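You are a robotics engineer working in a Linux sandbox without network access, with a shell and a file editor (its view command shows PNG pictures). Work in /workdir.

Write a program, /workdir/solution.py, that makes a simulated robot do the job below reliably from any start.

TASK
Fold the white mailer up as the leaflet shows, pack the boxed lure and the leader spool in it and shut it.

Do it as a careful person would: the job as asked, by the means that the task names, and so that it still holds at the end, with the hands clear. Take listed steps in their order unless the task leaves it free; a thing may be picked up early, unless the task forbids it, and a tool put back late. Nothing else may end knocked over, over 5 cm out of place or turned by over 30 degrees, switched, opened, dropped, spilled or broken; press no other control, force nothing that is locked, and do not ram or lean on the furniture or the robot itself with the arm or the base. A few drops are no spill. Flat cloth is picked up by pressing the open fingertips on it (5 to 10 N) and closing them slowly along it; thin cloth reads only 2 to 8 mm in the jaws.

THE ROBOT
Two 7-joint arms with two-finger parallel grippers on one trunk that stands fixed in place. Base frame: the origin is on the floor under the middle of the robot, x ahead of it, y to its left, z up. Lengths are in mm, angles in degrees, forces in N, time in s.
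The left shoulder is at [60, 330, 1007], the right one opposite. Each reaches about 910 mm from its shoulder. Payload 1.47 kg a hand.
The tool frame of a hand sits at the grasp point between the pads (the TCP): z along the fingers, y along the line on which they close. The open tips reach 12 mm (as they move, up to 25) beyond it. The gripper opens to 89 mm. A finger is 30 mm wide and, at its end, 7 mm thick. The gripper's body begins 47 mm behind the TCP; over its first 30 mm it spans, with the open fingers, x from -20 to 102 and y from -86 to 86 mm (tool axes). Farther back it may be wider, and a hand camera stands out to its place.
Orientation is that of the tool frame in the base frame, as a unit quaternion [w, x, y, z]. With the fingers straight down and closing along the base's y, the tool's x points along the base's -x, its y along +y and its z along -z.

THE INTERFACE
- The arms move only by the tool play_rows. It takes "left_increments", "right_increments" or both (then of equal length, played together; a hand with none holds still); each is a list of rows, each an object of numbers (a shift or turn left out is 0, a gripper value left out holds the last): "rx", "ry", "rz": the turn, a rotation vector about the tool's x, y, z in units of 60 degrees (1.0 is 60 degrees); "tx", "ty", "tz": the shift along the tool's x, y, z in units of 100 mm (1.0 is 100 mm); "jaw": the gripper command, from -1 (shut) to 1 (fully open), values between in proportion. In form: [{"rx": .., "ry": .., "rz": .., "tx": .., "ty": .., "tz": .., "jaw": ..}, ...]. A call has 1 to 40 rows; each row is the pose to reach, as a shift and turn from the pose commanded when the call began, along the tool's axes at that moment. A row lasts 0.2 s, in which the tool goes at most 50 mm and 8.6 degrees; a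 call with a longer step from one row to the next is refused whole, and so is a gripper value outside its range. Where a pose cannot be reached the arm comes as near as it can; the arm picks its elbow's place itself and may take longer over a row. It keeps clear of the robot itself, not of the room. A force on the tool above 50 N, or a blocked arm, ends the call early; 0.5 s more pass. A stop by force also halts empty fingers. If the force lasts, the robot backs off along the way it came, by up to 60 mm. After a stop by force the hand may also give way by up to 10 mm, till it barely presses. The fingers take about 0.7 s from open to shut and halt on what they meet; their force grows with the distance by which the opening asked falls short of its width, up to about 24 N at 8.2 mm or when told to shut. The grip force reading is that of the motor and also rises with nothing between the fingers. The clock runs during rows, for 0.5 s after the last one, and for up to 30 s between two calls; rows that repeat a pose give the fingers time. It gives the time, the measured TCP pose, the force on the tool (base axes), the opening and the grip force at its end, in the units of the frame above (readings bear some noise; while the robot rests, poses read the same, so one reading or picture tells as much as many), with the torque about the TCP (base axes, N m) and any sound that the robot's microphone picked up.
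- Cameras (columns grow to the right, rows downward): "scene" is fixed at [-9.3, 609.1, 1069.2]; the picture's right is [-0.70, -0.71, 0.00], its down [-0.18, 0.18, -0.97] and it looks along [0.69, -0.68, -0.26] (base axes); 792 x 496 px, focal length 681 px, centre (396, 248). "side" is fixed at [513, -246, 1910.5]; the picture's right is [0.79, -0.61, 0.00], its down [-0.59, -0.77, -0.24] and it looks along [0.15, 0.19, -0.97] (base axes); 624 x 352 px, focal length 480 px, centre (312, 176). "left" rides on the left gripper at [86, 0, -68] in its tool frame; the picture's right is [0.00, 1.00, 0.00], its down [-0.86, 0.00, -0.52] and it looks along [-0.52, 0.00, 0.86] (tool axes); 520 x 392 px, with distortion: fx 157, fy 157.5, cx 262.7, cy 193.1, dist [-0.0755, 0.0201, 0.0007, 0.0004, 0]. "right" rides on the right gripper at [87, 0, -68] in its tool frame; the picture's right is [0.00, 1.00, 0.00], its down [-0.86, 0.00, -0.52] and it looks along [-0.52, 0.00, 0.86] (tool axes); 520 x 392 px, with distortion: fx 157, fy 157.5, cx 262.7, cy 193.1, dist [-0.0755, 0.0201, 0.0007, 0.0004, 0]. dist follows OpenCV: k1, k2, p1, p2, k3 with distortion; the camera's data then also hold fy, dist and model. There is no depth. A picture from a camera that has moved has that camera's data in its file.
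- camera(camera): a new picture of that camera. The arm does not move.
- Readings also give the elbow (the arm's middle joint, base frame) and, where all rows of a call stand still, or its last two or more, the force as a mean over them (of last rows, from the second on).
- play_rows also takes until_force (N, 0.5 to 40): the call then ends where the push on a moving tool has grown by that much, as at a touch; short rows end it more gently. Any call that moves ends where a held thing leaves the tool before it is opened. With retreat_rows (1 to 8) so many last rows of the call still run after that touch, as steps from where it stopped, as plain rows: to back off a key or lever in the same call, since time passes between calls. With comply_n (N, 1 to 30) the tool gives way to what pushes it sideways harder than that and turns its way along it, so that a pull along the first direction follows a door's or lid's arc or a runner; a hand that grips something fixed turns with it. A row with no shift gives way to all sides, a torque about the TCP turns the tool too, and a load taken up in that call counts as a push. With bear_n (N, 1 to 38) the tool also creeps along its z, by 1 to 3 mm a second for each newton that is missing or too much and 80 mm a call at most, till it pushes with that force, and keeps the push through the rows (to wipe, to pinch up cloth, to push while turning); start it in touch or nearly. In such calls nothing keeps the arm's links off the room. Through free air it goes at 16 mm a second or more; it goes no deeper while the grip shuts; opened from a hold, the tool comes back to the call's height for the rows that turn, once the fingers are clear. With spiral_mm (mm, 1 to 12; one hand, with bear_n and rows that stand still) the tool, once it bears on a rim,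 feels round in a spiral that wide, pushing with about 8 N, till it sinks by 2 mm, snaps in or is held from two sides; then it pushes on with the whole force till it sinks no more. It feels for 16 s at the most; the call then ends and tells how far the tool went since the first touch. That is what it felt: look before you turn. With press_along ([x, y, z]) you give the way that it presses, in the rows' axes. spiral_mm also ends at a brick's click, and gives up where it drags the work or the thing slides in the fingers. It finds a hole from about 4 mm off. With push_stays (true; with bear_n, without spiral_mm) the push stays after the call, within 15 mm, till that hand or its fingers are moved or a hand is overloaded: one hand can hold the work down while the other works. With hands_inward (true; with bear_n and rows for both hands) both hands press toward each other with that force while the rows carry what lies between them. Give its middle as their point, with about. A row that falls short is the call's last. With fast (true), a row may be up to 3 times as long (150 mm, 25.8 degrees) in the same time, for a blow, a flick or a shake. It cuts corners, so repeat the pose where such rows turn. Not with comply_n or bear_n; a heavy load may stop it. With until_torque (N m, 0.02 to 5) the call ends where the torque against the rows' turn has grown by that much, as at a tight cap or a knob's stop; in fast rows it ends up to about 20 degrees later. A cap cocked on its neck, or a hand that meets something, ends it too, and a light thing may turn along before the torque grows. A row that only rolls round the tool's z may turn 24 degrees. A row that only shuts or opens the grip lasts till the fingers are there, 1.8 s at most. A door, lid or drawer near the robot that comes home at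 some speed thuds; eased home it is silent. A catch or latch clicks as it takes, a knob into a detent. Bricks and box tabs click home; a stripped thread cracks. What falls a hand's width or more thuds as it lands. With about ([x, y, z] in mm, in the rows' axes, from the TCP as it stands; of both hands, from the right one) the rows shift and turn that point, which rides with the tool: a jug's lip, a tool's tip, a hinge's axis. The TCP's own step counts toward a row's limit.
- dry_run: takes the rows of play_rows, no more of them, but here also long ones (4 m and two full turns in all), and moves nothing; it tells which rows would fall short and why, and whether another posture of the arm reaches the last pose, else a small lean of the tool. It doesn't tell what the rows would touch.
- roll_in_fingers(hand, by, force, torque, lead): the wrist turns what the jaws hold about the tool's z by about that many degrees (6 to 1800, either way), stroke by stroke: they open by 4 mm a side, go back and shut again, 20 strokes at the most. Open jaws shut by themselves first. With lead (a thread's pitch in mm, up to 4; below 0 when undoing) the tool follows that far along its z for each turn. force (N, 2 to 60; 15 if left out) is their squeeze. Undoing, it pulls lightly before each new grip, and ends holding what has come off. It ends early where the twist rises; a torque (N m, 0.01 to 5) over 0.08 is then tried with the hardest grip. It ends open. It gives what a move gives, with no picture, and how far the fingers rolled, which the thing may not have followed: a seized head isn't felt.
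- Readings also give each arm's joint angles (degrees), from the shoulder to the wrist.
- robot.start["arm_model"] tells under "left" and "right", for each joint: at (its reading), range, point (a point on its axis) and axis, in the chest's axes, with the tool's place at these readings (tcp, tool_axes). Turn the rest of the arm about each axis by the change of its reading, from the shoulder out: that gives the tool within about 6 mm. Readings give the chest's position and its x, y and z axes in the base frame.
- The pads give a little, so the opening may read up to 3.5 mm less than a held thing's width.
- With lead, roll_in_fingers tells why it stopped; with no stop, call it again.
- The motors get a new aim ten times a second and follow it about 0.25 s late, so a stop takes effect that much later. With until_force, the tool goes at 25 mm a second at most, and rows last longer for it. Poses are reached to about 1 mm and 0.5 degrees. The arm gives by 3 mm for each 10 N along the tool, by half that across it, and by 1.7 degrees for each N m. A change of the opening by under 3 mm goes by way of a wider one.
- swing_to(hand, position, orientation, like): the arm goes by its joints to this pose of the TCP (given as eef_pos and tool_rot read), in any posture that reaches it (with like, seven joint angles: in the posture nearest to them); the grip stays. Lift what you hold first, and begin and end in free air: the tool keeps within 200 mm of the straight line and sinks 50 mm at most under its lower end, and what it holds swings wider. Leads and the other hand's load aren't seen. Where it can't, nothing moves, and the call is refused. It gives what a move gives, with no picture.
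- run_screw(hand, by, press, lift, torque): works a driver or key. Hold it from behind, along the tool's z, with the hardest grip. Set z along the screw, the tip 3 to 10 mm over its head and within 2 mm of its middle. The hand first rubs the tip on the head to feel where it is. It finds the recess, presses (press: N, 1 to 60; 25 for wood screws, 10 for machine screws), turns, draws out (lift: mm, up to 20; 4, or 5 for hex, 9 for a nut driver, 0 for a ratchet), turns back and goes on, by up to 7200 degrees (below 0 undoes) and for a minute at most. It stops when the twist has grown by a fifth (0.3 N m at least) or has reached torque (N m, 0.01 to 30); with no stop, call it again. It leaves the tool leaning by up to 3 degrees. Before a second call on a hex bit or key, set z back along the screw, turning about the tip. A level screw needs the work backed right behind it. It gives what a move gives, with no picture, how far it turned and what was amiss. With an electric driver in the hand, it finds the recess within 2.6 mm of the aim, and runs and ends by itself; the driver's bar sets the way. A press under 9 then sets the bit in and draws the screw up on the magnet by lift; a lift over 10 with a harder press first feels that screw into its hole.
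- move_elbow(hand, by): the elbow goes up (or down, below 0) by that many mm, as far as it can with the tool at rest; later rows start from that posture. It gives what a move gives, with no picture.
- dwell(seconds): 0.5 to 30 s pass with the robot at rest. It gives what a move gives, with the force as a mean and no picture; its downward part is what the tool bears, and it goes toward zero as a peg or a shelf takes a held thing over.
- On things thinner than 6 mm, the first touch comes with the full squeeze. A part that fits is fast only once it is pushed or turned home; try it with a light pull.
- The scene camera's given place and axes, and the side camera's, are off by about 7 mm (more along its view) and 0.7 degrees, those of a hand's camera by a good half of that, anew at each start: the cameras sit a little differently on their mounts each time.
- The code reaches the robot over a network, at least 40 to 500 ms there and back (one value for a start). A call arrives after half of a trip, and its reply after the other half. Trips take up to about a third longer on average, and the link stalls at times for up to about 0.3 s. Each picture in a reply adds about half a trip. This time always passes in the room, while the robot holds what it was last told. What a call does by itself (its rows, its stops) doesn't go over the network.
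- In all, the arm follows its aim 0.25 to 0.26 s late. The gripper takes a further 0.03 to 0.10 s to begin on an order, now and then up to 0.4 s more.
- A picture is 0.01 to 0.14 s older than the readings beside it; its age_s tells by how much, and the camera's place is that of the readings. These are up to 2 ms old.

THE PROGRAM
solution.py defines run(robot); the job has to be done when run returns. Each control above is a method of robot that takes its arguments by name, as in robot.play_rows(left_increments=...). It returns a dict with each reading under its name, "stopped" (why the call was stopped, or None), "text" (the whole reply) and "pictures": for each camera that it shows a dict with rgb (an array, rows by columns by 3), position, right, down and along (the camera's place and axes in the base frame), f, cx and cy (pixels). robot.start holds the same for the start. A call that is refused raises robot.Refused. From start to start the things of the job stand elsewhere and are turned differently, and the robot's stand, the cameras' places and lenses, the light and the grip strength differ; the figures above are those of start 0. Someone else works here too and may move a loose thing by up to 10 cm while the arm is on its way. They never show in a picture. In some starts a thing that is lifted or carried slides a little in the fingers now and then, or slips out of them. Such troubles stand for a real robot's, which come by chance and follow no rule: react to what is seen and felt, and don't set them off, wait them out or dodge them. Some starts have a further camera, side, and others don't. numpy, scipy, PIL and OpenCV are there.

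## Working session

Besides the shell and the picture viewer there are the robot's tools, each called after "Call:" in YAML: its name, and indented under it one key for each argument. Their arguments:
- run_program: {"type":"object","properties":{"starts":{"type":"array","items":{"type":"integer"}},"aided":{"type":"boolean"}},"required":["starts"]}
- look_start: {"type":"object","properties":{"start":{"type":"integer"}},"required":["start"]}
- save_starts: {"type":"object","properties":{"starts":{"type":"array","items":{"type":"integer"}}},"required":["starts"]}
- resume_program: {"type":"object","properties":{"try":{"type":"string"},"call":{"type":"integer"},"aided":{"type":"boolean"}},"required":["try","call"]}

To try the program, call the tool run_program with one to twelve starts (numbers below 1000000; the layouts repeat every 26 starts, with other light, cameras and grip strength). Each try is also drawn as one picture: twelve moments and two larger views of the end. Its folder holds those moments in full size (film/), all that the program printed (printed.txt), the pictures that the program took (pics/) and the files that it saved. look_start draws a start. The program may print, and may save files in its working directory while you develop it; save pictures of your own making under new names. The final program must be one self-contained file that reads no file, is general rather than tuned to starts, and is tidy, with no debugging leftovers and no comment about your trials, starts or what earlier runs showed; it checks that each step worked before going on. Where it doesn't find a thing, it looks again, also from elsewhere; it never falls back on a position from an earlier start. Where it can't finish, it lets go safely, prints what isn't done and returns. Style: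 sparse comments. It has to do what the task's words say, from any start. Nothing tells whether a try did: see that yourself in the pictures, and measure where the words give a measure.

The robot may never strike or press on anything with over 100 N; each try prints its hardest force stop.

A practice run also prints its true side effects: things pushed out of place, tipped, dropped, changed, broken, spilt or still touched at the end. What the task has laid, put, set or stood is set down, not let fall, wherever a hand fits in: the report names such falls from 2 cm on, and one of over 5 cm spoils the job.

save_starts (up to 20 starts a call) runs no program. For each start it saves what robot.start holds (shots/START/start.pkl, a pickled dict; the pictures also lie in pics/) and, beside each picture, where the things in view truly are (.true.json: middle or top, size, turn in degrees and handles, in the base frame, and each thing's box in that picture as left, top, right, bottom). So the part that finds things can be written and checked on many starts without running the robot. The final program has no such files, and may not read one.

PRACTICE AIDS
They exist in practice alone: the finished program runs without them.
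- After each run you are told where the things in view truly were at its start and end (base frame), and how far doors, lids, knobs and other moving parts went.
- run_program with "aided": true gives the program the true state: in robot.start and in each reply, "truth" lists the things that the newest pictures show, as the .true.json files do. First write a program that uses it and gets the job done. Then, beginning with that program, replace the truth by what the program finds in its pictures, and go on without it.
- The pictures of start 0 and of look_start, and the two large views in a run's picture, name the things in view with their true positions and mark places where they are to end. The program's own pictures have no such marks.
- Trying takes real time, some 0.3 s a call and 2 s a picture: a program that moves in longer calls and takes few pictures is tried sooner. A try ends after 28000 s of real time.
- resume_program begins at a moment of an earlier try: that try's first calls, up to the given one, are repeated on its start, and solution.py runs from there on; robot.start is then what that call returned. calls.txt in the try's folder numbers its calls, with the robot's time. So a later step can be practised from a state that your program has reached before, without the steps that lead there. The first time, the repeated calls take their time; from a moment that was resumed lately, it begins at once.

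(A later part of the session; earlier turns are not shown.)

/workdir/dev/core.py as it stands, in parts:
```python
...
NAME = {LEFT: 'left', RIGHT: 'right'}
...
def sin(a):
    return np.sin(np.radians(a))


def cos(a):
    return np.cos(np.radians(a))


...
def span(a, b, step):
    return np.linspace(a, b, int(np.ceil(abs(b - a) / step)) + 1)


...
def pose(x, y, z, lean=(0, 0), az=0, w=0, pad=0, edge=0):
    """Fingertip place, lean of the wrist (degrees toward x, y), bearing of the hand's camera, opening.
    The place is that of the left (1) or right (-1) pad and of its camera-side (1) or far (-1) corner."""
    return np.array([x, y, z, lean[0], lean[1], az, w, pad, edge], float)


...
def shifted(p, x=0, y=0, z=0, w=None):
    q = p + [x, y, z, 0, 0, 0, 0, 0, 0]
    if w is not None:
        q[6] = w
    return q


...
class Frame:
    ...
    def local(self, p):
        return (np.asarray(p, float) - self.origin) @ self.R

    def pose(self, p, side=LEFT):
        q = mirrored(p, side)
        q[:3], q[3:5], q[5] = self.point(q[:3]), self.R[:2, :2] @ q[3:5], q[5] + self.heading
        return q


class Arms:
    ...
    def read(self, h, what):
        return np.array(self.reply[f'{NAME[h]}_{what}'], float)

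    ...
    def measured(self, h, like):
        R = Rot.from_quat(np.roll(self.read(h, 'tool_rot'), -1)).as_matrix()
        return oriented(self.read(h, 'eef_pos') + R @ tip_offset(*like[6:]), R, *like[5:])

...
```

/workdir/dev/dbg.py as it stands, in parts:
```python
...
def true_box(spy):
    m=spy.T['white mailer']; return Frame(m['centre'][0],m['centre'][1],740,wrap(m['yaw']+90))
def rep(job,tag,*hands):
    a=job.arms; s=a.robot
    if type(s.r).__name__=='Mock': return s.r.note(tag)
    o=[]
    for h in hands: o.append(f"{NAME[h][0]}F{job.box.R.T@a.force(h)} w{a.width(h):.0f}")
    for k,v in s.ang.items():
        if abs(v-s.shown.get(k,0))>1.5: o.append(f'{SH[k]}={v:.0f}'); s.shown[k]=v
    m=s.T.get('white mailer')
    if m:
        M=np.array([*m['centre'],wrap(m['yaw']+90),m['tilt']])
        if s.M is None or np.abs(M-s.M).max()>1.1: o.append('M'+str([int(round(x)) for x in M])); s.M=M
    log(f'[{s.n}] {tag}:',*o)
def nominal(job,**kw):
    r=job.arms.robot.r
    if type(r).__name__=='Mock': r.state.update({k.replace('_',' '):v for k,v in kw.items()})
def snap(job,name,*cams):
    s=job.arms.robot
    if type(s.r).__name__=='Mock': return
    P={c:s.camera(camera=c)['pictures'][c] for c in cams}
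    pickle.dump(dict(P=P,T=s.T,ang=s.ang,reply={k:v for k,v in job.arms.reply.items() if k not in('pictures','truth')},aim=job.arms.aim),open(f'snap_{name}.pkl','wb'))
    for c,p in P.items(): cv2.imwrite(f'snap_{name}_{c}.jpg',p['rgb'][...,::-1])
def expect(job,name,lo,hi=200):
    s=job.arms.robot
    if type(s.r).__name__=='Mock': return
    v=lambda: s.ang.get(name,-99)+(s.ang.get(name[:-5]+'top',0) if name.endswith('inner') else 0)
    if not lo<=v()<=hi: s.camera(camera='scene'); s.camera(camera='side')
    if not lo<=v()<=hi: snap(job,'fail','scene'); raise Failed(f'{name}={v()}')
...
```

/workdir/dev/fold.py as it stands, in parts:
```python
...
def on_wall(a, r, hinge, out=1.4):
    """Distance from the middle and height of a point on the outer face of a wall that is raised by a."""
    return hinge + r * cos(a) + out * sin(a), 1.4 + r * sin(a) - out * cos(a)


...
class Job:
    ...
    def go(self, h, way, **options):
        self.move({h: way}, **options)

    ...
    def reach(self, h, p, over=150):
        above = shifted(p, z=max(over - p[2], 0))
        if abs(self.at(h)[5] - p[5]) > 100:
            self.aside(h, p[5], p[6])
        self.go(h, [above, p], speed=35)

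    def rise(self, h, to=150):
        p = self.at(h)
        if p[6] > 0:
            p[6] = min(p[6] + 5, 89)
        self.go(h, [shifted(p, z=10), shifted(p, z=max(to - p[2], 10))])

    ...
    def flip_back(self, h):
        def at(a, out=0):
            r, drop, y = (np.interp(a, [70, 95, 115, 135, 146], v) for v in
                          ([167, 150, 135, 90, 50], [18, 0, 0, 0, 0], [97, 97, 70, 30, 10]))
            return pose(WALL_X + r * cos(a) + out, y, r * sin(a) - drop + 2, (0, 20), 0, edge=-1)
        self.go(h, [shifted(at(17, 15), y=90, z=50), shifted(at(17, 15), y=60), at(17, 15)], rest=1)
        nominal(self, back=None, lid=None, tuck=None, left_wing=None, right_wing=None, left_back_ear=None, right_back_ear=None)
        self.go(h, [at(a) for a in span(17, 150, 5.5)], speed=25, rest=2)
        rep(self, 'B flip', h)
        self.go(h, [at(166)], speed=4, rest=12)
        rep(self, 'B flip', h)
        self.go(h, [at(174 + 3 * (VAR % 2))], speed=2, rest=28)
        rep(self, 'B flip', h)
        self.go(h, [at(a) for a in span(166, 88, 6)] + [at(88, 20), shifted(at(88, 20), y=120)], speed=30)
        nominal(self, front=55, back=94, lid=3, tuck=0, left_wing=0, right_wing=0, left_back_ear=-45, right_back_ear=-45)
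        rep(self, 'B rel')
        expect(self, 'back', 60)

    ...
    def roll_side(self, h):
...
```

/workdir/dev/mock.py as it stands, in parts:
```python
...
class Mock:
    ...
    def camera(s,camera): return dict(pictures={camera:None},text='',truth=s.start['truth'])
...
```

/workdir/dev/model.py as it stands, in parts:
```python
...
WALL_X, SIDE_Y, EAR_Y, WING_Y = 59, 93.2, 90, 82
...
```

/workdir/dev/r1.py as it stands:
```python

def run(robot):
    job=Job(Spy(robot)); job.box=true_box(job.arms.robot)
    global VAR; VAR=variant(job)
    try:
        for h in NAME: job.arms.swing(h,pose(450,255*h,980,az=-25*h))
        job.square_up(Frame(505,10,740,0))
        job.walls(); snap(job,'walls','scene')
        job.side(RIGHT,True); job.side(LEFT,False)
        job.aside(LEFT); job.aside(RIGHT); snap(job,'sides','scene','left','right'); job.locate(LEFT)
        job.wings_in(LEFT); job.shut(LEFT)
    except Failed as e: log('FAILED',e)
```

Call:
resume_program:
  try: "044_start13"
  call: 91
  aided: true

```text
start 13: the program ran to its end; ended at 221 s after 5 calls; force stops 0; side effects: mailer front is still touched; picture: runs/045_start13/film.png
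truly, at the start (base frame, mm): white mailer middle [567.0, 23.0, 741.0], turned -93.0 degrees; boxed lure middle [791.0, 298.0, 749.0], turned -120.0 degrees; white mailer inside top [571.0, 23.0, 743.0], turned -93.0 degrees; leader spool middle [745.0, -188.0, 748.0], turned -41.0 degrees
truly, at the end (base frame, mm): white mailer middle [591.0, 19.0, 741.0], turned -90.0 degrees; boxed lure middle [791.0, 298.0, 749.0], turned -120.0 degrees; white mailer inside top [595.0, 19.0, 743.0], turned -90.0 degrees; leader spool middle [745.0, -188.0, 748.0], turned -41.0 degrees; white mailer right front ear middle [558.0, -79.0, 771.0], turned to 73.1 degrees (shut 90.0, open 0.0); white mailer right back ear middle [627.0, -79.0, 772.0], turned to 72.2 degrees (shut 90.0, open 0.0); white mailer right outer wall middle [592.0, -105.0, 742.0], turned to 0.0 degrees (shut 90.0, open 0.0); white mailer left front ear middle [530.0, 134.0, 771.0], turned to -1.3 degrees (shut 90.0, open 0.0); white mailer front wall middle [532.0, 18.0, 772.0], turned to 89.5 degrees (shut 90.0, open 0.0); white mailer right wall top middle [592.0, -139.0, 742.0], turned to -0.1 degrees (shut 90.0, open 0.0); white mailer left outer wall middle [590.0, 143.0, 742.0], turned to 0.0 degrees (shut 90.0, open 0.0); white mailer right lid wing middle [656.0, -85.0, 861.0], turned to 0.0 degrees (shut 90.0, open 0.0); white mailer back wall middle [652.0, 19.0, 772.0], turned to 87.2 degrees (shut 90.0, open 0.0); white mailer right inner wall middle [593.0, -172.0, 742.0], turned to 0.1 degrees (shut 90.0, open 0.0); white mailer left wall top middle [590.0, 177.0, 742.0], turned to 0.0 degrees (shut 90.0, open 0.0); white mailer lid middle [655.0, 19.0, 860.0], turned to 0.9 degrees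 (shut 90.0, open 0.0)
truly, parts that move: white mailer left front ear turns from 90 (shut) to 0 (open) degrees: -0 at the start, -15 to -0 on the way, -1.3 at the end; white mailer left inner wall turns from 90 (shut) to 0 (open) degrees: 0 at the start, 0 to 0 on the way, 0 at the end; white mailer left wall top turns from 90 (shut) to 0 (open) degrees: 0 at the start, 0 to 0.1 on the way, 0 at the end; white mailer left outer wall turns from 90 (shut) to 0 (open) degrees: -0 at the start, -0 to 0.2 on the way, 0 at the end; white mailer front wall turns from 90 (shut) to 0 (open) degrees: 0 at the start, 0 to 142.1 on the way, 89.5 at the end; white mailer left back ear turns from 90 (shut) to 0 (open) degrees: 0 at the start, -76.4 to 0 on the way, -40.2 at the end; white mailer back wall turns from 90 (shut) to 0 (open) degrees: -0 at the start, -0 to 161.9 on the way, 87.2 at the end; white mailer left lid wing turns from 90 (shut) to 0 (open) degrees: 0 at the start, 0 to 8.6 on the way, 1.3 at the end
```

```bash
cd /workdir; W=220 ./lg 30; d=$(ls -d runs/* | tail -1); python3 -c "
import cv2,numpy as np
d='$d'
a=[cv2.imread(f'{d}/snap_x_{c}.jpg') for c in ('scene','left','right')]
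s=cv2.resize(a[0][130:400,230:590],None,fx=2.9,fy=2.9,interpolation=cv2.INTER_CUBIC)[:,:1040]
cv2.imwrite('pics/a.png',np.vstack([s,np.hstack(a[1:])]))"
```

```text
== runs/045_start13
[1] resume: rfe=73 rbe=72 F=90 B=87 M[591, 19, 741, 0, 0]
left [-59.7  63.2  29.3] [-0.4 28.2 90.2] [-0.1  2.1  7.2]
right [  -5.4 -102.7   17.9] [  0.2   3.9 -89.9] [-0.4 -0.1 -0.3]
white mailer right front ear [-33. -98.  31.] [-59. -91.  33.] [array([ -13., -104.,   27.])] 73.1
white mailer right back ear [ 36. -98.  32.] [ 61. -90.  33.] [array([  16., -104.,   29.])] 72.2
white mailer right outer wall [   1. -124.    2.] [  1. -94.   2.] [] 0.0
white mailer front wall [-59.  -1.  32.] [-59.  -1.   1.] [] 89.5
white mailer right wall top [   1. -158.    2.] [   1. -155.    2.] [] -0.1
white mailer right lid wing [  65. -104.  121.] [ 64. -82. 118.] [array([  65., -126.,  133.])] 0.0
white mailer back wall [61.  0. 32.] [59.  0.  2.] [] 87.2
white mailer right inner wall [   2. -191.    2.] [   1. -161.    2.] [array([   2., -214.,    2.])] 0.1
{'name': 'white mailer', 'centre': [591.0, 19.0, 741.0], 'size': [186.0, 118.0, 3.0], 'yaw': -90.0, 'tilt': 0, 'foot_top_z': [740.0, 743.0]}
```

View /workdir/pics/a.png

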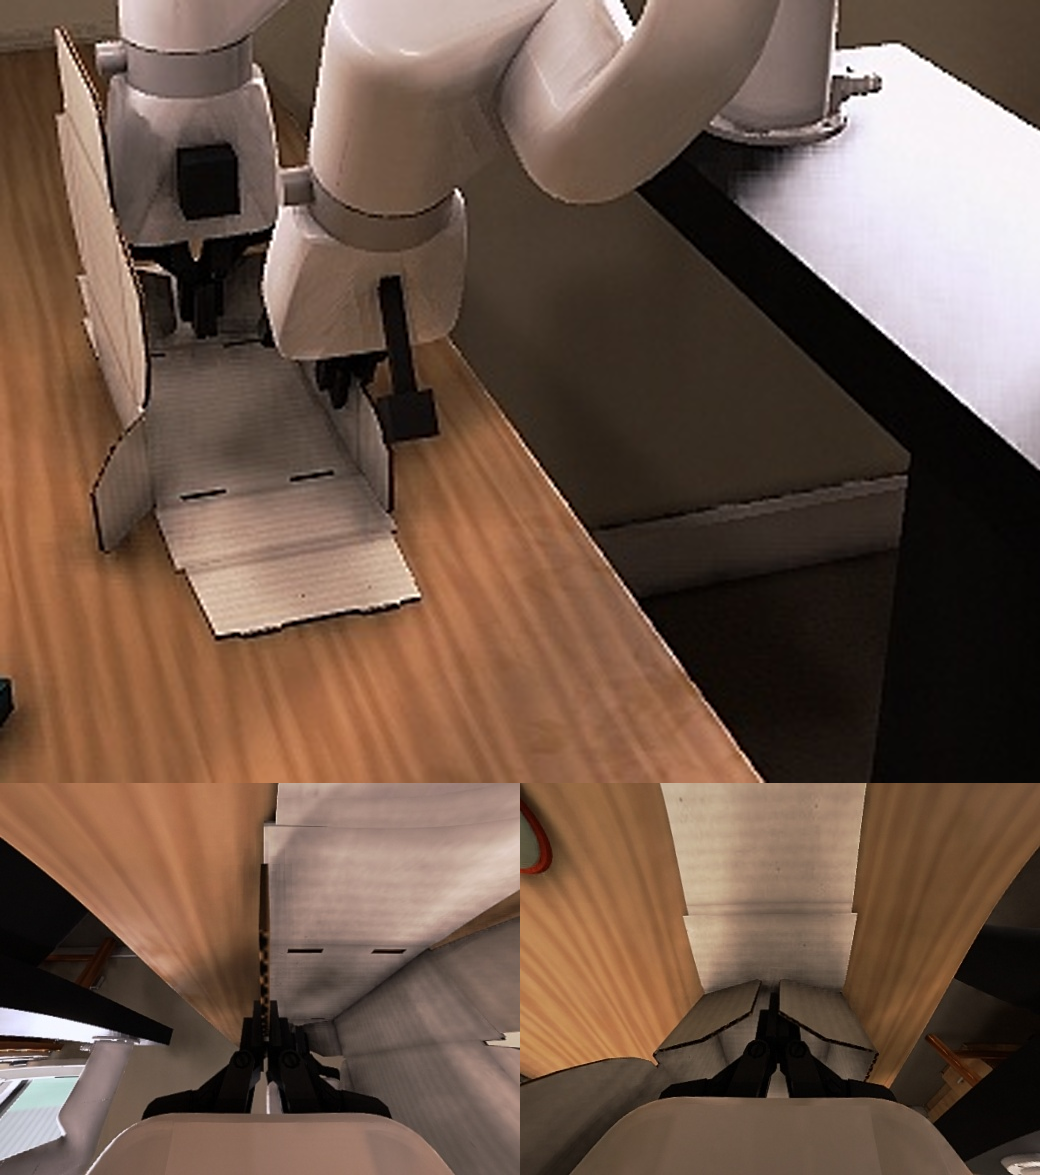

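```bash
cd /workdir; grep -l -i "squeez\|clamp\|jaw" runs/0[2-4]*/log.txt | tr '\n' ' '; echo; grep -h -i "squeez\|clamp" runs/0[2-4]*/log.txt | cut -c1-150 | tail -24; sed -n '/def roll_side/,/def walls/p' dev/fold_v4.py
```

```text
    def roll_side(self, h):
        def at(a):
            y, z = on_wall(a, 68, SIDE_Y)
            return pose(-5, y - 12 * sin(22), z - 12 * cos(22), (0, 22), -180, 89, pad=-1)

        def grip(z, lean, w):
            return pose(-5, SIDE_Y + 1, z, (-10 * (1 - lean / 22), lean), -180, w, pad=-1)
        self.reach(h, shifted(at(40), y=10))
        nominal(self, **{NAME[h] + k: None for k in (' inner', ' top', ' outer')})
        self.go(h, [at(a) for a in span(40, 88, 7)], speed=10, rest=2)
        rep(self, 'side 90', h, -h)
        nominal(self, **{NAME[h] + k: 90 for k in (' front ear', ' back ear')})
        for g in ((58, 22, 55), (48, 10, 48), (38, 0, 42), (26, 0, 34), (13, 0, 28)):
            self.go(h, [grip(*g)], speed=6, turn=5, rest=3)
            rep(self, f'grip {g}', h, -h)
        p = grip(13, 0, 28)
        for k in range(1, 7):
            self.go(h, [shifted(p, y=4 * k, z=min(k, 4) * (1 + VAR // 2 % 2))], speed=3, rest=3)
            rep(self, f'push {k}', h, -h)
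        self.go(h, [shifted(p, y=10, z=8)], rest=2)
        rep(self, 'back', h, -h)
        nominal(self, **{NAME[h] + k: 90 for k in (' inner', ' top', ' outer')})
        self.rise(h)
        rep(self, 'side rel')
        expect(self, NAME[h] + ' outer', 80)

    def walls(self):
```

```bash
cd /workdir; for f in $(grep -l "grip (" runs/0[2-4]*/log.txt); do echo $f; done | tr '\n' ' '; for f in $(grep -l "grip (" runs/0[2-4]*/log.txt | tail -6); do echo "== $f"; grep -A14 "side 90" $f | cut -c1-140 | head -14; done
```

```text
runs/020_start23/log.txt runs/022_start23/log.txt runs/023_start23/log.txt runs/024_start23/log.txt runs/026_start16/log.txt runs/026_start23/log.txt runs/035_start23/log.txt == runs/022_start23/log.txt
[156] side 90: rF[-1.4 -4.2  9.4] w89 ri=41 rt=-22 ro=85 rbe=88 rfe=89 B=70
[157] grip (52, 30, 50): rF[-0.3 -1.8  8.4] w50 ri=6 rt=-13 ro=88
[158] grip (40, 10, 48): rF[-6.5 -3.4 26.9] w50 ri=32 rt=-18 ro=90 rbe=90
  [159] STOP stopped in row 6 (right hand): the force on the tool passed its limit at 51 N (the readings are from after the
FAILED stopped in row 6 (right hand): the force on the tool passed its limit at 51 N (the readings are from after the stop); the commanded p
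== runs/023_start23/log.txt
[6] side 90: rF[0.1 0.1 0.3] w89
[7] grip (52, 35, 62): rF[ 0.3  0.2 -0.1] w62
[8] grip (48, 15, 48): rF[-0.2  0.2 -0.4] w49
[9] grip (34, 0, 44): rF[ 0.1 -0.1 -0. ] w44
[12] F free: rF[0.4 0.2 0.3] w44
FAILED left hand out of reach, approached as far as the arm can: row 12 (row 12: the arm is stretched; short by 21.0 mm and 6.0 degrees)
== runs/024_start23/log.txt
[149] side 90: rF[-0.4 -1.4  0.4] w89 ro=90 rbe=89 rfe=90
[150] grip (52, 35, 62): rF[ 0.3 -1.5  0.1] w62
[151] grip (48, 15, 48): rF[ 0.1 -2.   1.4] w48 ri=101 rt=3
[152] grip (34, 0, 44): rF[-4.1 -4.9 20. ] w51 ri=109 rt=11
[155] F free: rF[-3.5 -5.2 20.5] w51 rbe=91
[157] nudge: rF[-4.  -5.3 20.5] w50 lF[0.7 0.4 2.3] w0 L=26 T=40
[158] grip (24, 0, 30): rF[-6.9 -4.6 35.8] w45 rt=13
[159] grip (22, 0, 20): rF[-3.8  4.7 34.1] w45 F=77 T=38
[160] grip (22, 0, 14): rF[-2.4 10.2 32.2] w45
[161] grip (22, 0, 9): rF[-2.1 11.6 31.9] w45 L=28 T=33
[162] grip (22, 0, 0): rF[-1.9 10.  34.3] w44 F=76 M[502, 3, 741, 2, 0]
[164] snap: rF[-1.9 10.  34.3] w44
[165] down: rF[-6.4 -0.9 43.6] w45 rfe=93 T=32
  [167] STOP stopped in row 5 (right hand): the held thing left the tool; the commanded pose is now the measured one
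== runs/026_start16/log.txt
[159] side 90: rF[-0.  -1.4 -0.3] w89 rfe=89 ro=88 rbe=89 lfe=82
[160] grip (52, 35, 62): rF[-0.1 -1.2 -0.5] w62
[161] grip (48, 15, 48): rF[ 0.1 -1.4  0.1] w48 ri=102 rt=3
[162] grip (34, 0, 44): rF[-4.3 -2.1 12.8] w46 ri=116 rt=11 rfe=92 ro=91 rbe=91 F=75
[163] grip (24, 0, 30): rF[-8.1 -0.4 26.2] w43 ri=114 rt=16 rfe=90 rbe=90 B=72 lbe=75
[164] grip (22, 0, 20): rF[-5.   7.5 22.9] w43 rt=19 lfe=80
[165] grip (22, 0, 14): rF[-2.3 10.2 19.2] w43 lbe=73 M[503, -4, 741, -6, 0]
[166] grip (22, 0, 9): rF[-1.8  9.7 18.4] w42 rt=21 lfe=77 F=77 M[503, -7, 741, -6, 0]
[167] grip (22, 0, 0): rF[-1.1 10.5 17.3] w41 lfe=74 F=79 B=73 lbe=68 M[502, -10, 741, -6, 0]
[169] snap: rF[-1.1 10.5 17.3] w41 rt=23
[170] down: rF[-5.1 -1.2 26.1] w39 rt=26
[172] side rel: ri=79 rt=28 lfe=79 F=81 lbe=66 L=8 M[492, -4, 741, -10, 0]
[175] all rel: rt=12 rfe=77 ro=48 rbe=72 lfe=76 F=75 M[491, -1, 741, -10, 0]
FAILED right outer=48.3
== runs/026_start23/log.txt
[158] side 90: rF[-0.2 -4.5  0.5] w89 ri=105 rfe=83
[159] grip (52, 35, 62): rF[ 0.4 -3.7  1.4] w63 ri=77 rt=1 rfe=85 M[500, 8, 741, -1, 0]
[160] grip (48, 15, 48): rF[-0.6 -4.6  2.2] w49
[161] grip (34, 0, 44): rF[ 0.3 -4.9  2.3] w46
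[162] grip (24, 0, 30): rF[ 0.  -0.9  0.7] w30 ro=8 rfe=88 lfe=89
[163] grip (22, 0, 20): rF[ 0.  0. -0.] w20
[164] grip (22, 0, 14): rF[-0.4 -0.1 -0. ] w14
[165] grip (22, 0, 9): rF[ 0.1  0.  -0.1] w10
[166] grip (22, 0, 0): rF[ 1.3  4.9 -0.1] w3
[168] snap: rF[ 1.3  4.9 -0.1] w3
[169] down: rF[-4.5 -8.2 10.5] w2
[171] side rel:
[174] all rel: rfe=78 F=74 lfe=78 lbe=66
FAILED right outer=8.2
== runs/035_start23/log.txt
[33] side 90: rF[-0.5 -1.3  0.4] w89 lF[-0.   1.1  9.4] w3 F=82 rfe=90 rbe=89 ro=89 rt=68
[34] grip (58, 22, 55): rF[-0.1 -0.8  0.1] w55 lF[0.1 1.7 9.3] w3 ro=87 rt=74
[35] grip (48, 10, 48): rF[ 0.2 -0.9  2.9] w48 lF[-0.2  0.1  9.8] w3 ri=20 rt=86 M[597, 11, 743, 1, 1]
[36] grip (38, 0, 42): rF[0.4 0.1 2.3] w42 lF[-0.3  0.2  9.6] w3 F=86 ro=88 ri=34 rt=98
[37] grip (28, 0, 32): rF[0.5 1.4 1.3] w32 lF[-0.4  0.4  9.6] w3 ri=52
[38] grip (22, 0, 20): rF[1.7 2.6 4.4] w23 lF[-0.3 -1.1 10.4] w3 ri=63
[39] grip (22, 0, 0): rF[2.1 7.2 5.3] w21 lF[-1.  -3.6  9.7] w3 ri=76 rt=89 M[598, 6, 742, 2, 1]
[40] grip (22, 0, 0): rF[2.1 6.6 6.1] w21 lF[-0.8 -3.8  9.6] w3
[41] down: rF[-0.5 -1.1 12.7] w20 lF[-0.2 -5.   9.9] w3 ri=77
[43] side rel: rfe=83 rbe=83 ro=49 ri=40 rt=73
FAILED right outer=49.0
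```

```bash
cd /workdir/dev; cp fold.py fold_v7.py; python3 - <<'E'
s=open('fold.py').read()
a=s.index('    def roll_side'); b=s.index('    def walls')
new='''    def roll_side(self, h):
        def finger(y, z, lean, w=0):
            return pose(-8, y, z, (0, lean), -180, w, pad=1)

        def lift(a, r=54):
            return shifted(finger(*on_wall(a, r, SIDE_Y), 35), y=5, z=-3.5)

        def roll(a, r, lean, w):
            y, z = on_wall(90 + a, r, np.interp(a, [70, 120], [91, 88]))
            return finger(y + 5 * (a < 80), z + 63, lean, w)

        def clamp(z, w):
            return pose(-8, SIDE_Y + 1.4 - max(w, 9) / 2, z, (0, 0), -180, w)
        self.reach(h, lift(9, 110), 110)
        nominal(self, **{NAME[h] + k: None for k in (' inner', ' top', ' outer')})
        self.go(h, [lift(12, 64)] + [lift(a) for a in span(22, 90, 9)] + [lift(90, 68)], speed=10, rest=2)
        rep(self, 'side 90', h, -h)
        nominal(self, **{NAME[h] + k: 90 for k in (' front ear', ' back ear')})
        for step in ((45, 22, 30, 0), (60, 34, 20, 0), (72, 42, 10, 0), (72, 42, 10, 54), (90, 40, 8, 52),
                     (110, 42, 4, 48), (135, 47, 0, 41), (155, 54, 0, 31)):
            self.go(h, [roll(*step)], speed=6, rest=2)
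            rep(self, f'roll {step[0]}', h, -h)
        fresh(self, 'side', NAME[h])
        for z, w in ((7, 27), (7, 20), (7, 14), (7, 9), (7, 0), (4, 0), (1, 0), (-2, 0)):
            self.go(h, [clamp(z, w)], speed=3, rest=3)
            rep(self, f'clamp {z} {w}', h, -h, tip=h)
        snap(self, 'clamp' + NAME[h], 'scene', NAME[h])
        self.go(h, [clamp(7, 0), clamp(7, 30)], speed=5, rest=2)
        rep(self, 'back', h, -h)
        nominal(self, **{NAME[h] + k: 90 for k in (' inner', ' top', ' outer')})
        self.rise(h)
        fresh(self, 'side', NAME[h])
        rep(self, 'side rel')
        expect(self, NAME[h] + ' inner', 172)

'''
s=s[:a]+new+s[b:]
open('fold.py','w').write(s)
d=open('dbg.py').read()
d=d.replace("def rep(job,tag,*hands):","def fresh(job,*cams):\n    for c in cams: job.arms.robot.camera(camera=c)\ndef rep(job,tag,*hands,tip=None):")
d=d.replace("    for k,v in s.ang.items():\n        if abs","    if tip: o.append('tip'+str(true_box(s).local(a.measured(tip,a.aim[tip])[:3])))\n    for k,v in s.ang.items():\n        if abs")
open('dbg.py','w').write(d)
E
./mk fold.py shut.py r1.py; python3 mock.py "(505,10,740,0)" 2>&1 | grep -i "side\|roll\|clamp\|back:\|Error\|rows" | head -40
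```

```text
side walk: r.body-rw=-1
side 90: r.j7=-42 r.back-rw=5
roll 45: r.j7=-27
roll 60: r.j7=-15 r.back-T=-0
roll 72: r.j7=2 r.back-T=-1 r.back-L=5
roll 72: r.j7=9 r.back-T=-1 r.back-L=3
roll 90: r.j7=10 r.back-L=-0 r.back-T=-1 r.back-rw=1
roll 110: r.back-L=-1 r.back-T=-1 r.back-rw=1
roll 135: r.back-L=-0 r.back-T=-1 r.wrist-T=5 r.back-rw=0
roll 155: r.back-L=-1 r.back-T=4 r.wrist-T=5 r.back-rw=-1
clamp 7 27: r.back-L=-1 r.wrist-T=5 r.back-rw=-1 r.link-rbe=3 r.tip-rbe=3
clamp 7 20: r.back-L=-1 r.wrist-T=6 r.link-rbe=3 r.back-rw=-1
clamp 7 14: r.back-L=-1 r.link-rbe=3 r.back-rw=-1
clamp 7 9: r.back-L=-1 r.link-rbe=3 r.back-rw=-1
clamp 7 0: r.back-L=-1 r.link-rbe=3 r.tip-rbe=-1 r.back-rw=-1
clamp 4 0: r.back-L=-1 r.link-rbe=0 r.tip-rbe=-1 r.back-rw=-1
clamp 1 0: r.back-L=-1 r.link-rbe=-1 r.tip-rbe=-1 r.back-rw=-1
clamp -2 0: r.back-L=-1 r.link-rbe=-1 r.tip-rbe=-1 r.back-rw=-1
back: r.back-L=-1 r.link-rbe=-1 r.tip-rbe=-1 r.back-rw=-1 r.wrist-T=5
side rel: r.back-L=-1 r.wrist-T=5 r.back-rw=-1 r.link-ro=0 r.link-rt=-1 r.link-ri=4 r.back-T=-1
side walk: l.body-lw=-1
side 90: l.j7=-43 l.back-lw=5
roll 45: l.j7=-29
roll 60: l.j7=-17 l.back-T=-0
roll 72: l.j7=0 l.back-T=-1 l.back-L=5
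roll 72: l.j7=7 l.back-T=-1 l.back-L=3
roll 90: l.j7=8 l.back-L=-0 l.back-T=-1 l.back-lw=1
roll 110: l.back-L=-1 l.back-T=-1 l.back-lw=1
roll 135: l.back-L=-0 l.back-T=-1 l.wrist-T=5 l.back-lw=0
roll 155: l.back-L=-1 l.back-T=4 l.wrist-T=5 l.back-lw=-1
clamp 7 27: l.back-L=-1 l.wrist-T=5 l.back-lw=-1 l.link-lbe=3 l.tip-lbe=3
clamp 7 20: l.back-L=-1 l.wrist-T=6 l.link-lbe=3 l.back-lw=-1
clamp 7 14: l.back-L=-1 l.link-lbe=3 l.back-lw=-1
clamp 7 9: l.back-L=-1 l.link-lbe=3 l.back-lw=-1
clamp 7 0: l.back-L=-1 l.link-lbe=3 l.tip-lbe=-1 l.back-lw=-1
clamp 4 0: l.back-L=-1 l.link-lbe=0 l.tip-lbe=-1 l.back-lw=-1
clamp 1 0: l.back-L=-1 l.link-lbe=-1 l.tip-lbe=-1 l.back-lw=-1
clamp -2 0: l.back-L=-1 l.link-lbe=-1 l.tip-lbe=-1 l.back-lw=-1
back: l.back-L=-1 l.link-lbe=-1 l.tip-lbe=-1 l.back-lw=-1 l.wrist-T=5
side rel: l.back-L=-1 l.wrist-T=5 l.back-lw=-1 l.link-lo=0 l.link-lt=-1 l.link-li=4 l.back-T=-1
```

```bash
cd /workdir/dev; python3 - <<'E'
s=open('fold.py').read()
a=s.index('    def roll_side'); b=s.index('        def clamp')
new='''    def roll_side(self, h):
        def lift(a, r=54):
            return pose(-8, *on_wall(a, r, SIDE_Y), (0, 35), -90, pad=1, edge=1)

        def roll(a, r, lean, az, w):
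            y, z = on_wall(90 + a, r, np.interp(a, [70, 120], [91, 88]))
            return pose(-8, y + 5 * (a < 80) * -cos(az), z + 63, (0, lean), az, w, pad=1, edge=-sin(az))

'''
s=s[:a]+new+s[b:]
s=s.replace('''((45, 22, 30, 0), (60, 34, 20, 0), (72, 42, 10, 0), (72, 42, 10, 54), (90, 40, 8, 52),
                     (110, 42, 4, 48), (135, 47, 0, 41), (155, 54, 0, 31)):''','''((45, 22, 30, -90, 0), (60, 35, 20, -90, 0), (75, 46, 10, -100, 0), (75, 42, 8, -180, 0), (75, 42, 8, -180, 54), (90, 40, 6, -180, 52),
                     (110, 42, 3, -180, 48), (135, 47, 0, -180, 41), (155, 54, 0, -180, 31)):''')
s=s.replace("""        self.reach(h, lift(9, 110), 110)
""","""        nominal(self, back=90, lid=0)
        self.reach(h, lift(9, 110), 110)
""")
open('fold.py','w').write(s)
E
./mk fold.py shut.py r1.py; python3 mock.py "(505,10,740,0)" 2>&1 | grep -i "side\|roll\|clamp 7 27\|back:\|Error\|rows" | head -40
```

```text
side walk: r.body-rw=-1
roll 75: r.back-L=4 r.back-T=2
roll 75: r.j7=12
clamp 7 27: r.link-rbe=2 r.tip-rbe=3
back: r.tip-rbe=-1 r.link-rbe=-1
side rel: r.tip-ro=3 r.link-ro=0 r.link-rt=-1 r.link-ri=4
roll 75: l.back-L=4 l.back-T=2
roll 75: l.j7=10
roll 90: l.j7=11
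clamp 7 27: l.link-lbe=2 l.tip-lbe=3
back: l.tip-lbe=-1 l.link-lbe=-1
side rel: l.tip-lo=3 l.link-lo=0 l.link-lt=-1 l.link-li=4
rows 1600
```

```bash
cd /workdir/dev; sed -i 's/self.go(h, \[clamp(7, 0), clamp(7, 30)\], speed=5, rest=2)/self.go(h, [clamp(7, 0), shifted(clamp(7, 0), y=-3, w=30)], speed=5, rest=2)/' fold.py; sed -i 's/at(174 + 3 \* (VAR % 2))/at(175)/' fold.py; ./mk fold.py shut.py r1.py
```

```text
(no output)
```

Call:
run_program:
  starts: [23,13]
  aided: true

```text
start 23: the program ran to its end; ended at 456 s after 209 calls; force stops 0; side effects: none; picture: runs/046_start23/film.png
truly, at the start (base frame, mm): white mailer middle [572.0, 48.0, 741.0], turned -94.0 degrees; boxed lure middle [781.0, 262.0, 749.0], turned 99.0 degrees; white mailer inside top [576.0, 47.0, 743.0], turned -94.0 degrees; leader spool middle [652.0, -338.0, 748.0], turned 86.0 degrees; white mailer right inner wall middle [557.0, -143.0, 741.0], turned to 0.0 degrees (shut 90.0, open 0.0); white mailer right wall top middle [559.0, -110.0, 741.0], turned to 0.0 degrees (shut 90.0, open 0.0); white mailer right outer wall middle [562.0, -76.0, 741.0], turned to -0.0 degrees (shut 90.0, open 0.0); white mailer right back ear middle [651.0, -75.0, 741.0], turned to 0.0 degrees (shut 90.0, open 0.0); white mailer right front ear middle [475.0, -61.0, 741.0], turned to -0.0 degrees (shut 90.0, open 0.0); white mailer right lid wing middle [741.0, -70.0, 741.0], turned to 0.0 degrees (shut 90.0, open 0.0); white mailer back wall middle [661.0, 41.0, 741.0], turned to -0.0 degrees (shut 90.0, open 0.0); white mailer front wall middle [483.0, 55.0, 741.0], turned to 0.0 degrees (shut 90.0, open 0.0); white mailer lid middle [749.0, 34.0, 741.0],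 turned to -0.0 degrees (shut 90.0, open 0.0)
truly, at the end (base frame, mm): white mailer middle [493.0, 35.0, 741.0], turned -102.0 degrees; boxed lure middle [781.0, 262.0, 749.0], turned 99.0 degrees; white mailer inside top [497.0, 34.0, 743.0], turned -102.0 degrees; leader spool middle [652.0, -338.0, 748.0], turned 86.0 degrees; white mailer right lid wing middle [488.0, -71.0, 837.0], turned to -14.7 degrees (shut 90.0, open 0.0); white mailer right wall top middle [474.0, -54.0, 802.0], turned to 91.4 degrees (shut 90.0, open 0.0); white mailer right back ear middle [509.0, -61.0, 773.0], turned to 89.5 degrees (shut 90.0, open 0.0); white mailer lid middle [508.0, 31.0, 832.0], turned to 64.1 degrees (shut 90.0, open 0.0); white mailer right outer wall middle [473.0, -57.0, 772.0], turned to 89.5 degrees (shut 90.0, open 0.0); white mailer right inner wall middle [475.0, -50.0, 772.0], turned to 87.9 degrees (shut 90.0, open 0.0); white mailer back wall middle [553.0, 22.0, 772.0], turned to 84.9 degrees (shut 90.0, open 0.0); white mailer tuck flap middle [440.0, 46.0, 879.0], turned to -10.8 degrees (shut 90.0, open 0.0); white mailer left lid wing middle [513.0, 115.0, 813.0], turned to 88.2 degrees (shut 90.0, open 0.0); white mailer left wall top middle [512.0, 123.0, 803.0], turned to 88.4 degrees (shut 90.0, open 0.0); white mailer left outer wall middle [512.0, 126.0, 772.0], turned to 89.5 degrees (shut 90.0, open 0.0); white mailer front wall middle [435.0, 47.0, 772.0], turned to 89.6 degrees (shut 90.0, open 0.0)
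truly, parts that move: white mailer right inner wall turns from 90 (shut) to 0 (open) degrees: 0 at the start, 0 to 103.9 on the way, 87.9 at the end; white mailer right wall top turns from 90 (shut) to 0 (open) degrees: 0 at the start, -0.7 to 94.5 on the way, 91.4 at the end; white mailer right outer wall turns from 90 (shut) to 0 (open) degrees: -0 at the start, -0 to 90.5 on the way, 89.5 at the end; white mailer right back ear turns from 90 (shut) to 0 (open) degrees: 0 at the start, -74.5 to 141.8 on the way, 89.5 at the end; white mailer right front ear turns from 90 (shut) to 0 (open) degrees: -0 at the start, -16.3 to 147.8 on the way, 89.5 at the end; white mailer right lid wing turns from 90 (shut) to 0 (open) degrees: 0 at the start, -32 to 21.6 on the way, -14.7 at the end; white mailer back wall turns from 90 (shut) to 0 (open) degrees: -0 at the start, -0 to 161.3 on the way, 84.9 at the end; white mailer front wall turns from 90 (shut) to 0 (open) degrees: 0 at the start, 0 to 142.5 on the way, 89.6 at the end

start 13: the program ran to its end; ended at 341 s after 159 calls; force stops 0; side effects: mailer front is still touched; picture: runs/046_start13/film.png
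truly, at the start (base frame, mm): white mailer middle [567.0, 23.0, 741.0], turned -93.0 degrees; boxed lure middle [791.0, 298.0, 749.0], turned -120.0 degrees; white mailer inside top [571.0, 23.0, 743.0], turned -93.0 degrees; leader spool middle [745.0, -188.0, 748.0], turned -41.0 degrees
truly, at the end (base frame, mm): white mailer middle [587.0, 12.0, 742.0], turned -90.0 degrees; boxed lure middle [791.0, 298.0, 749.0], turned -120.0 degrees; white mailer inside top [591.0, 12.0, 743.0], turned -90.0 degrees; leader spool middle [745.0, -188.0, 748.0], turned -41.0 degrees; white mailer front wall middle [528.0, 12.0, 772.0], turned to 89.8 degrees (shut 90.0, open 0.0); white mailer right wall top middle [588.0, -78.0, 803.0], turned to 75.6 degrees (shut 90.0, open 0.0); white mailer right inner wall middle [588.0, -75.0, 774.0], turned to 103.5 degrees (shut 90.0, open 0.0); white mailer right outer wall middle [588.0, -82.0, 772.0], turned to 89.7 degrees (shut 90.0, open 0.0); white mailer left lid wing middle [658.0, 117.0, 860.0], turned to 1.1 degrees (shut 90.0, open 0.0); white mailer right back ear middle [624.0, -78.0, 773.0], turned to 89.5 degrees (shut 90.0, open 0.0); white mailer left inner wall middle [587.0, 116.0, 806.0], turned to 75.7 degrees (shut 90.0, open 0.0); white mailer tuck flap middle [666.0, 12.0, 943.0], turned to 0.0 degrees (shut 90.0, open 0.0); white mailer lid middle [658.0, 12.0, 859.0], turned to 0.6 degrees (shut 90.0, open 0.0); white mailer left wall top middle [587.0, 144.0, 793.0], turned to 32.6 degrees (shut 90.0, open 0.0); white mailer back wall middle [650.0, 12.0, 772.0], turned to 83.9 degrees (shut 90.0, open 0.0); white mailer left back ear middle [623.0, 106.0, 773.0], turned to 82.0 degrees (shut 90.0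, open 0.0)
truly, parts that move: white mailer left front ear turns from 90 (shut) to 0 (open) degrees: -0 at the start, -15.3 to 146.4 on the way, 86.7 at the end; white mailer left inner wall turns from 90 (shut) to 0 (open) degrees: 0 at the start, 0 to 130.1 on the way, 75.7 at the end; white mailer left wall top turns from 90 (shut) to 0 (open) degrees: 0 at the start, 0 to 59.5 on the way, 32.6 at the end; white mailer left outer wall turns from 90 (shut) to 0 (open) degrees: -0 at the start, -0 to 90.5 on the way, 89.5 at the end; white mailer front wall turns from 90 (shut) to 0 (open) degrees: 0 at the start, 0 to 142.3 on the way, 89.8 at the end; white mailer left back ear turns from 90 (shut) to 0 (open) degrees: 0 at the start, -75.5 to 145.5 on the way, 82 at the end; white mailer back wall turns from 90 (shut) to 0 (open) degrees: -0 at the start, -0 to 161.6 on the way, 83.9 at the end; white mailer left lid wing turns from 90 (shut) to 0 (open) degrees: 0 at the start, 0 to 8.2 on the way, 1.1 at the end
```

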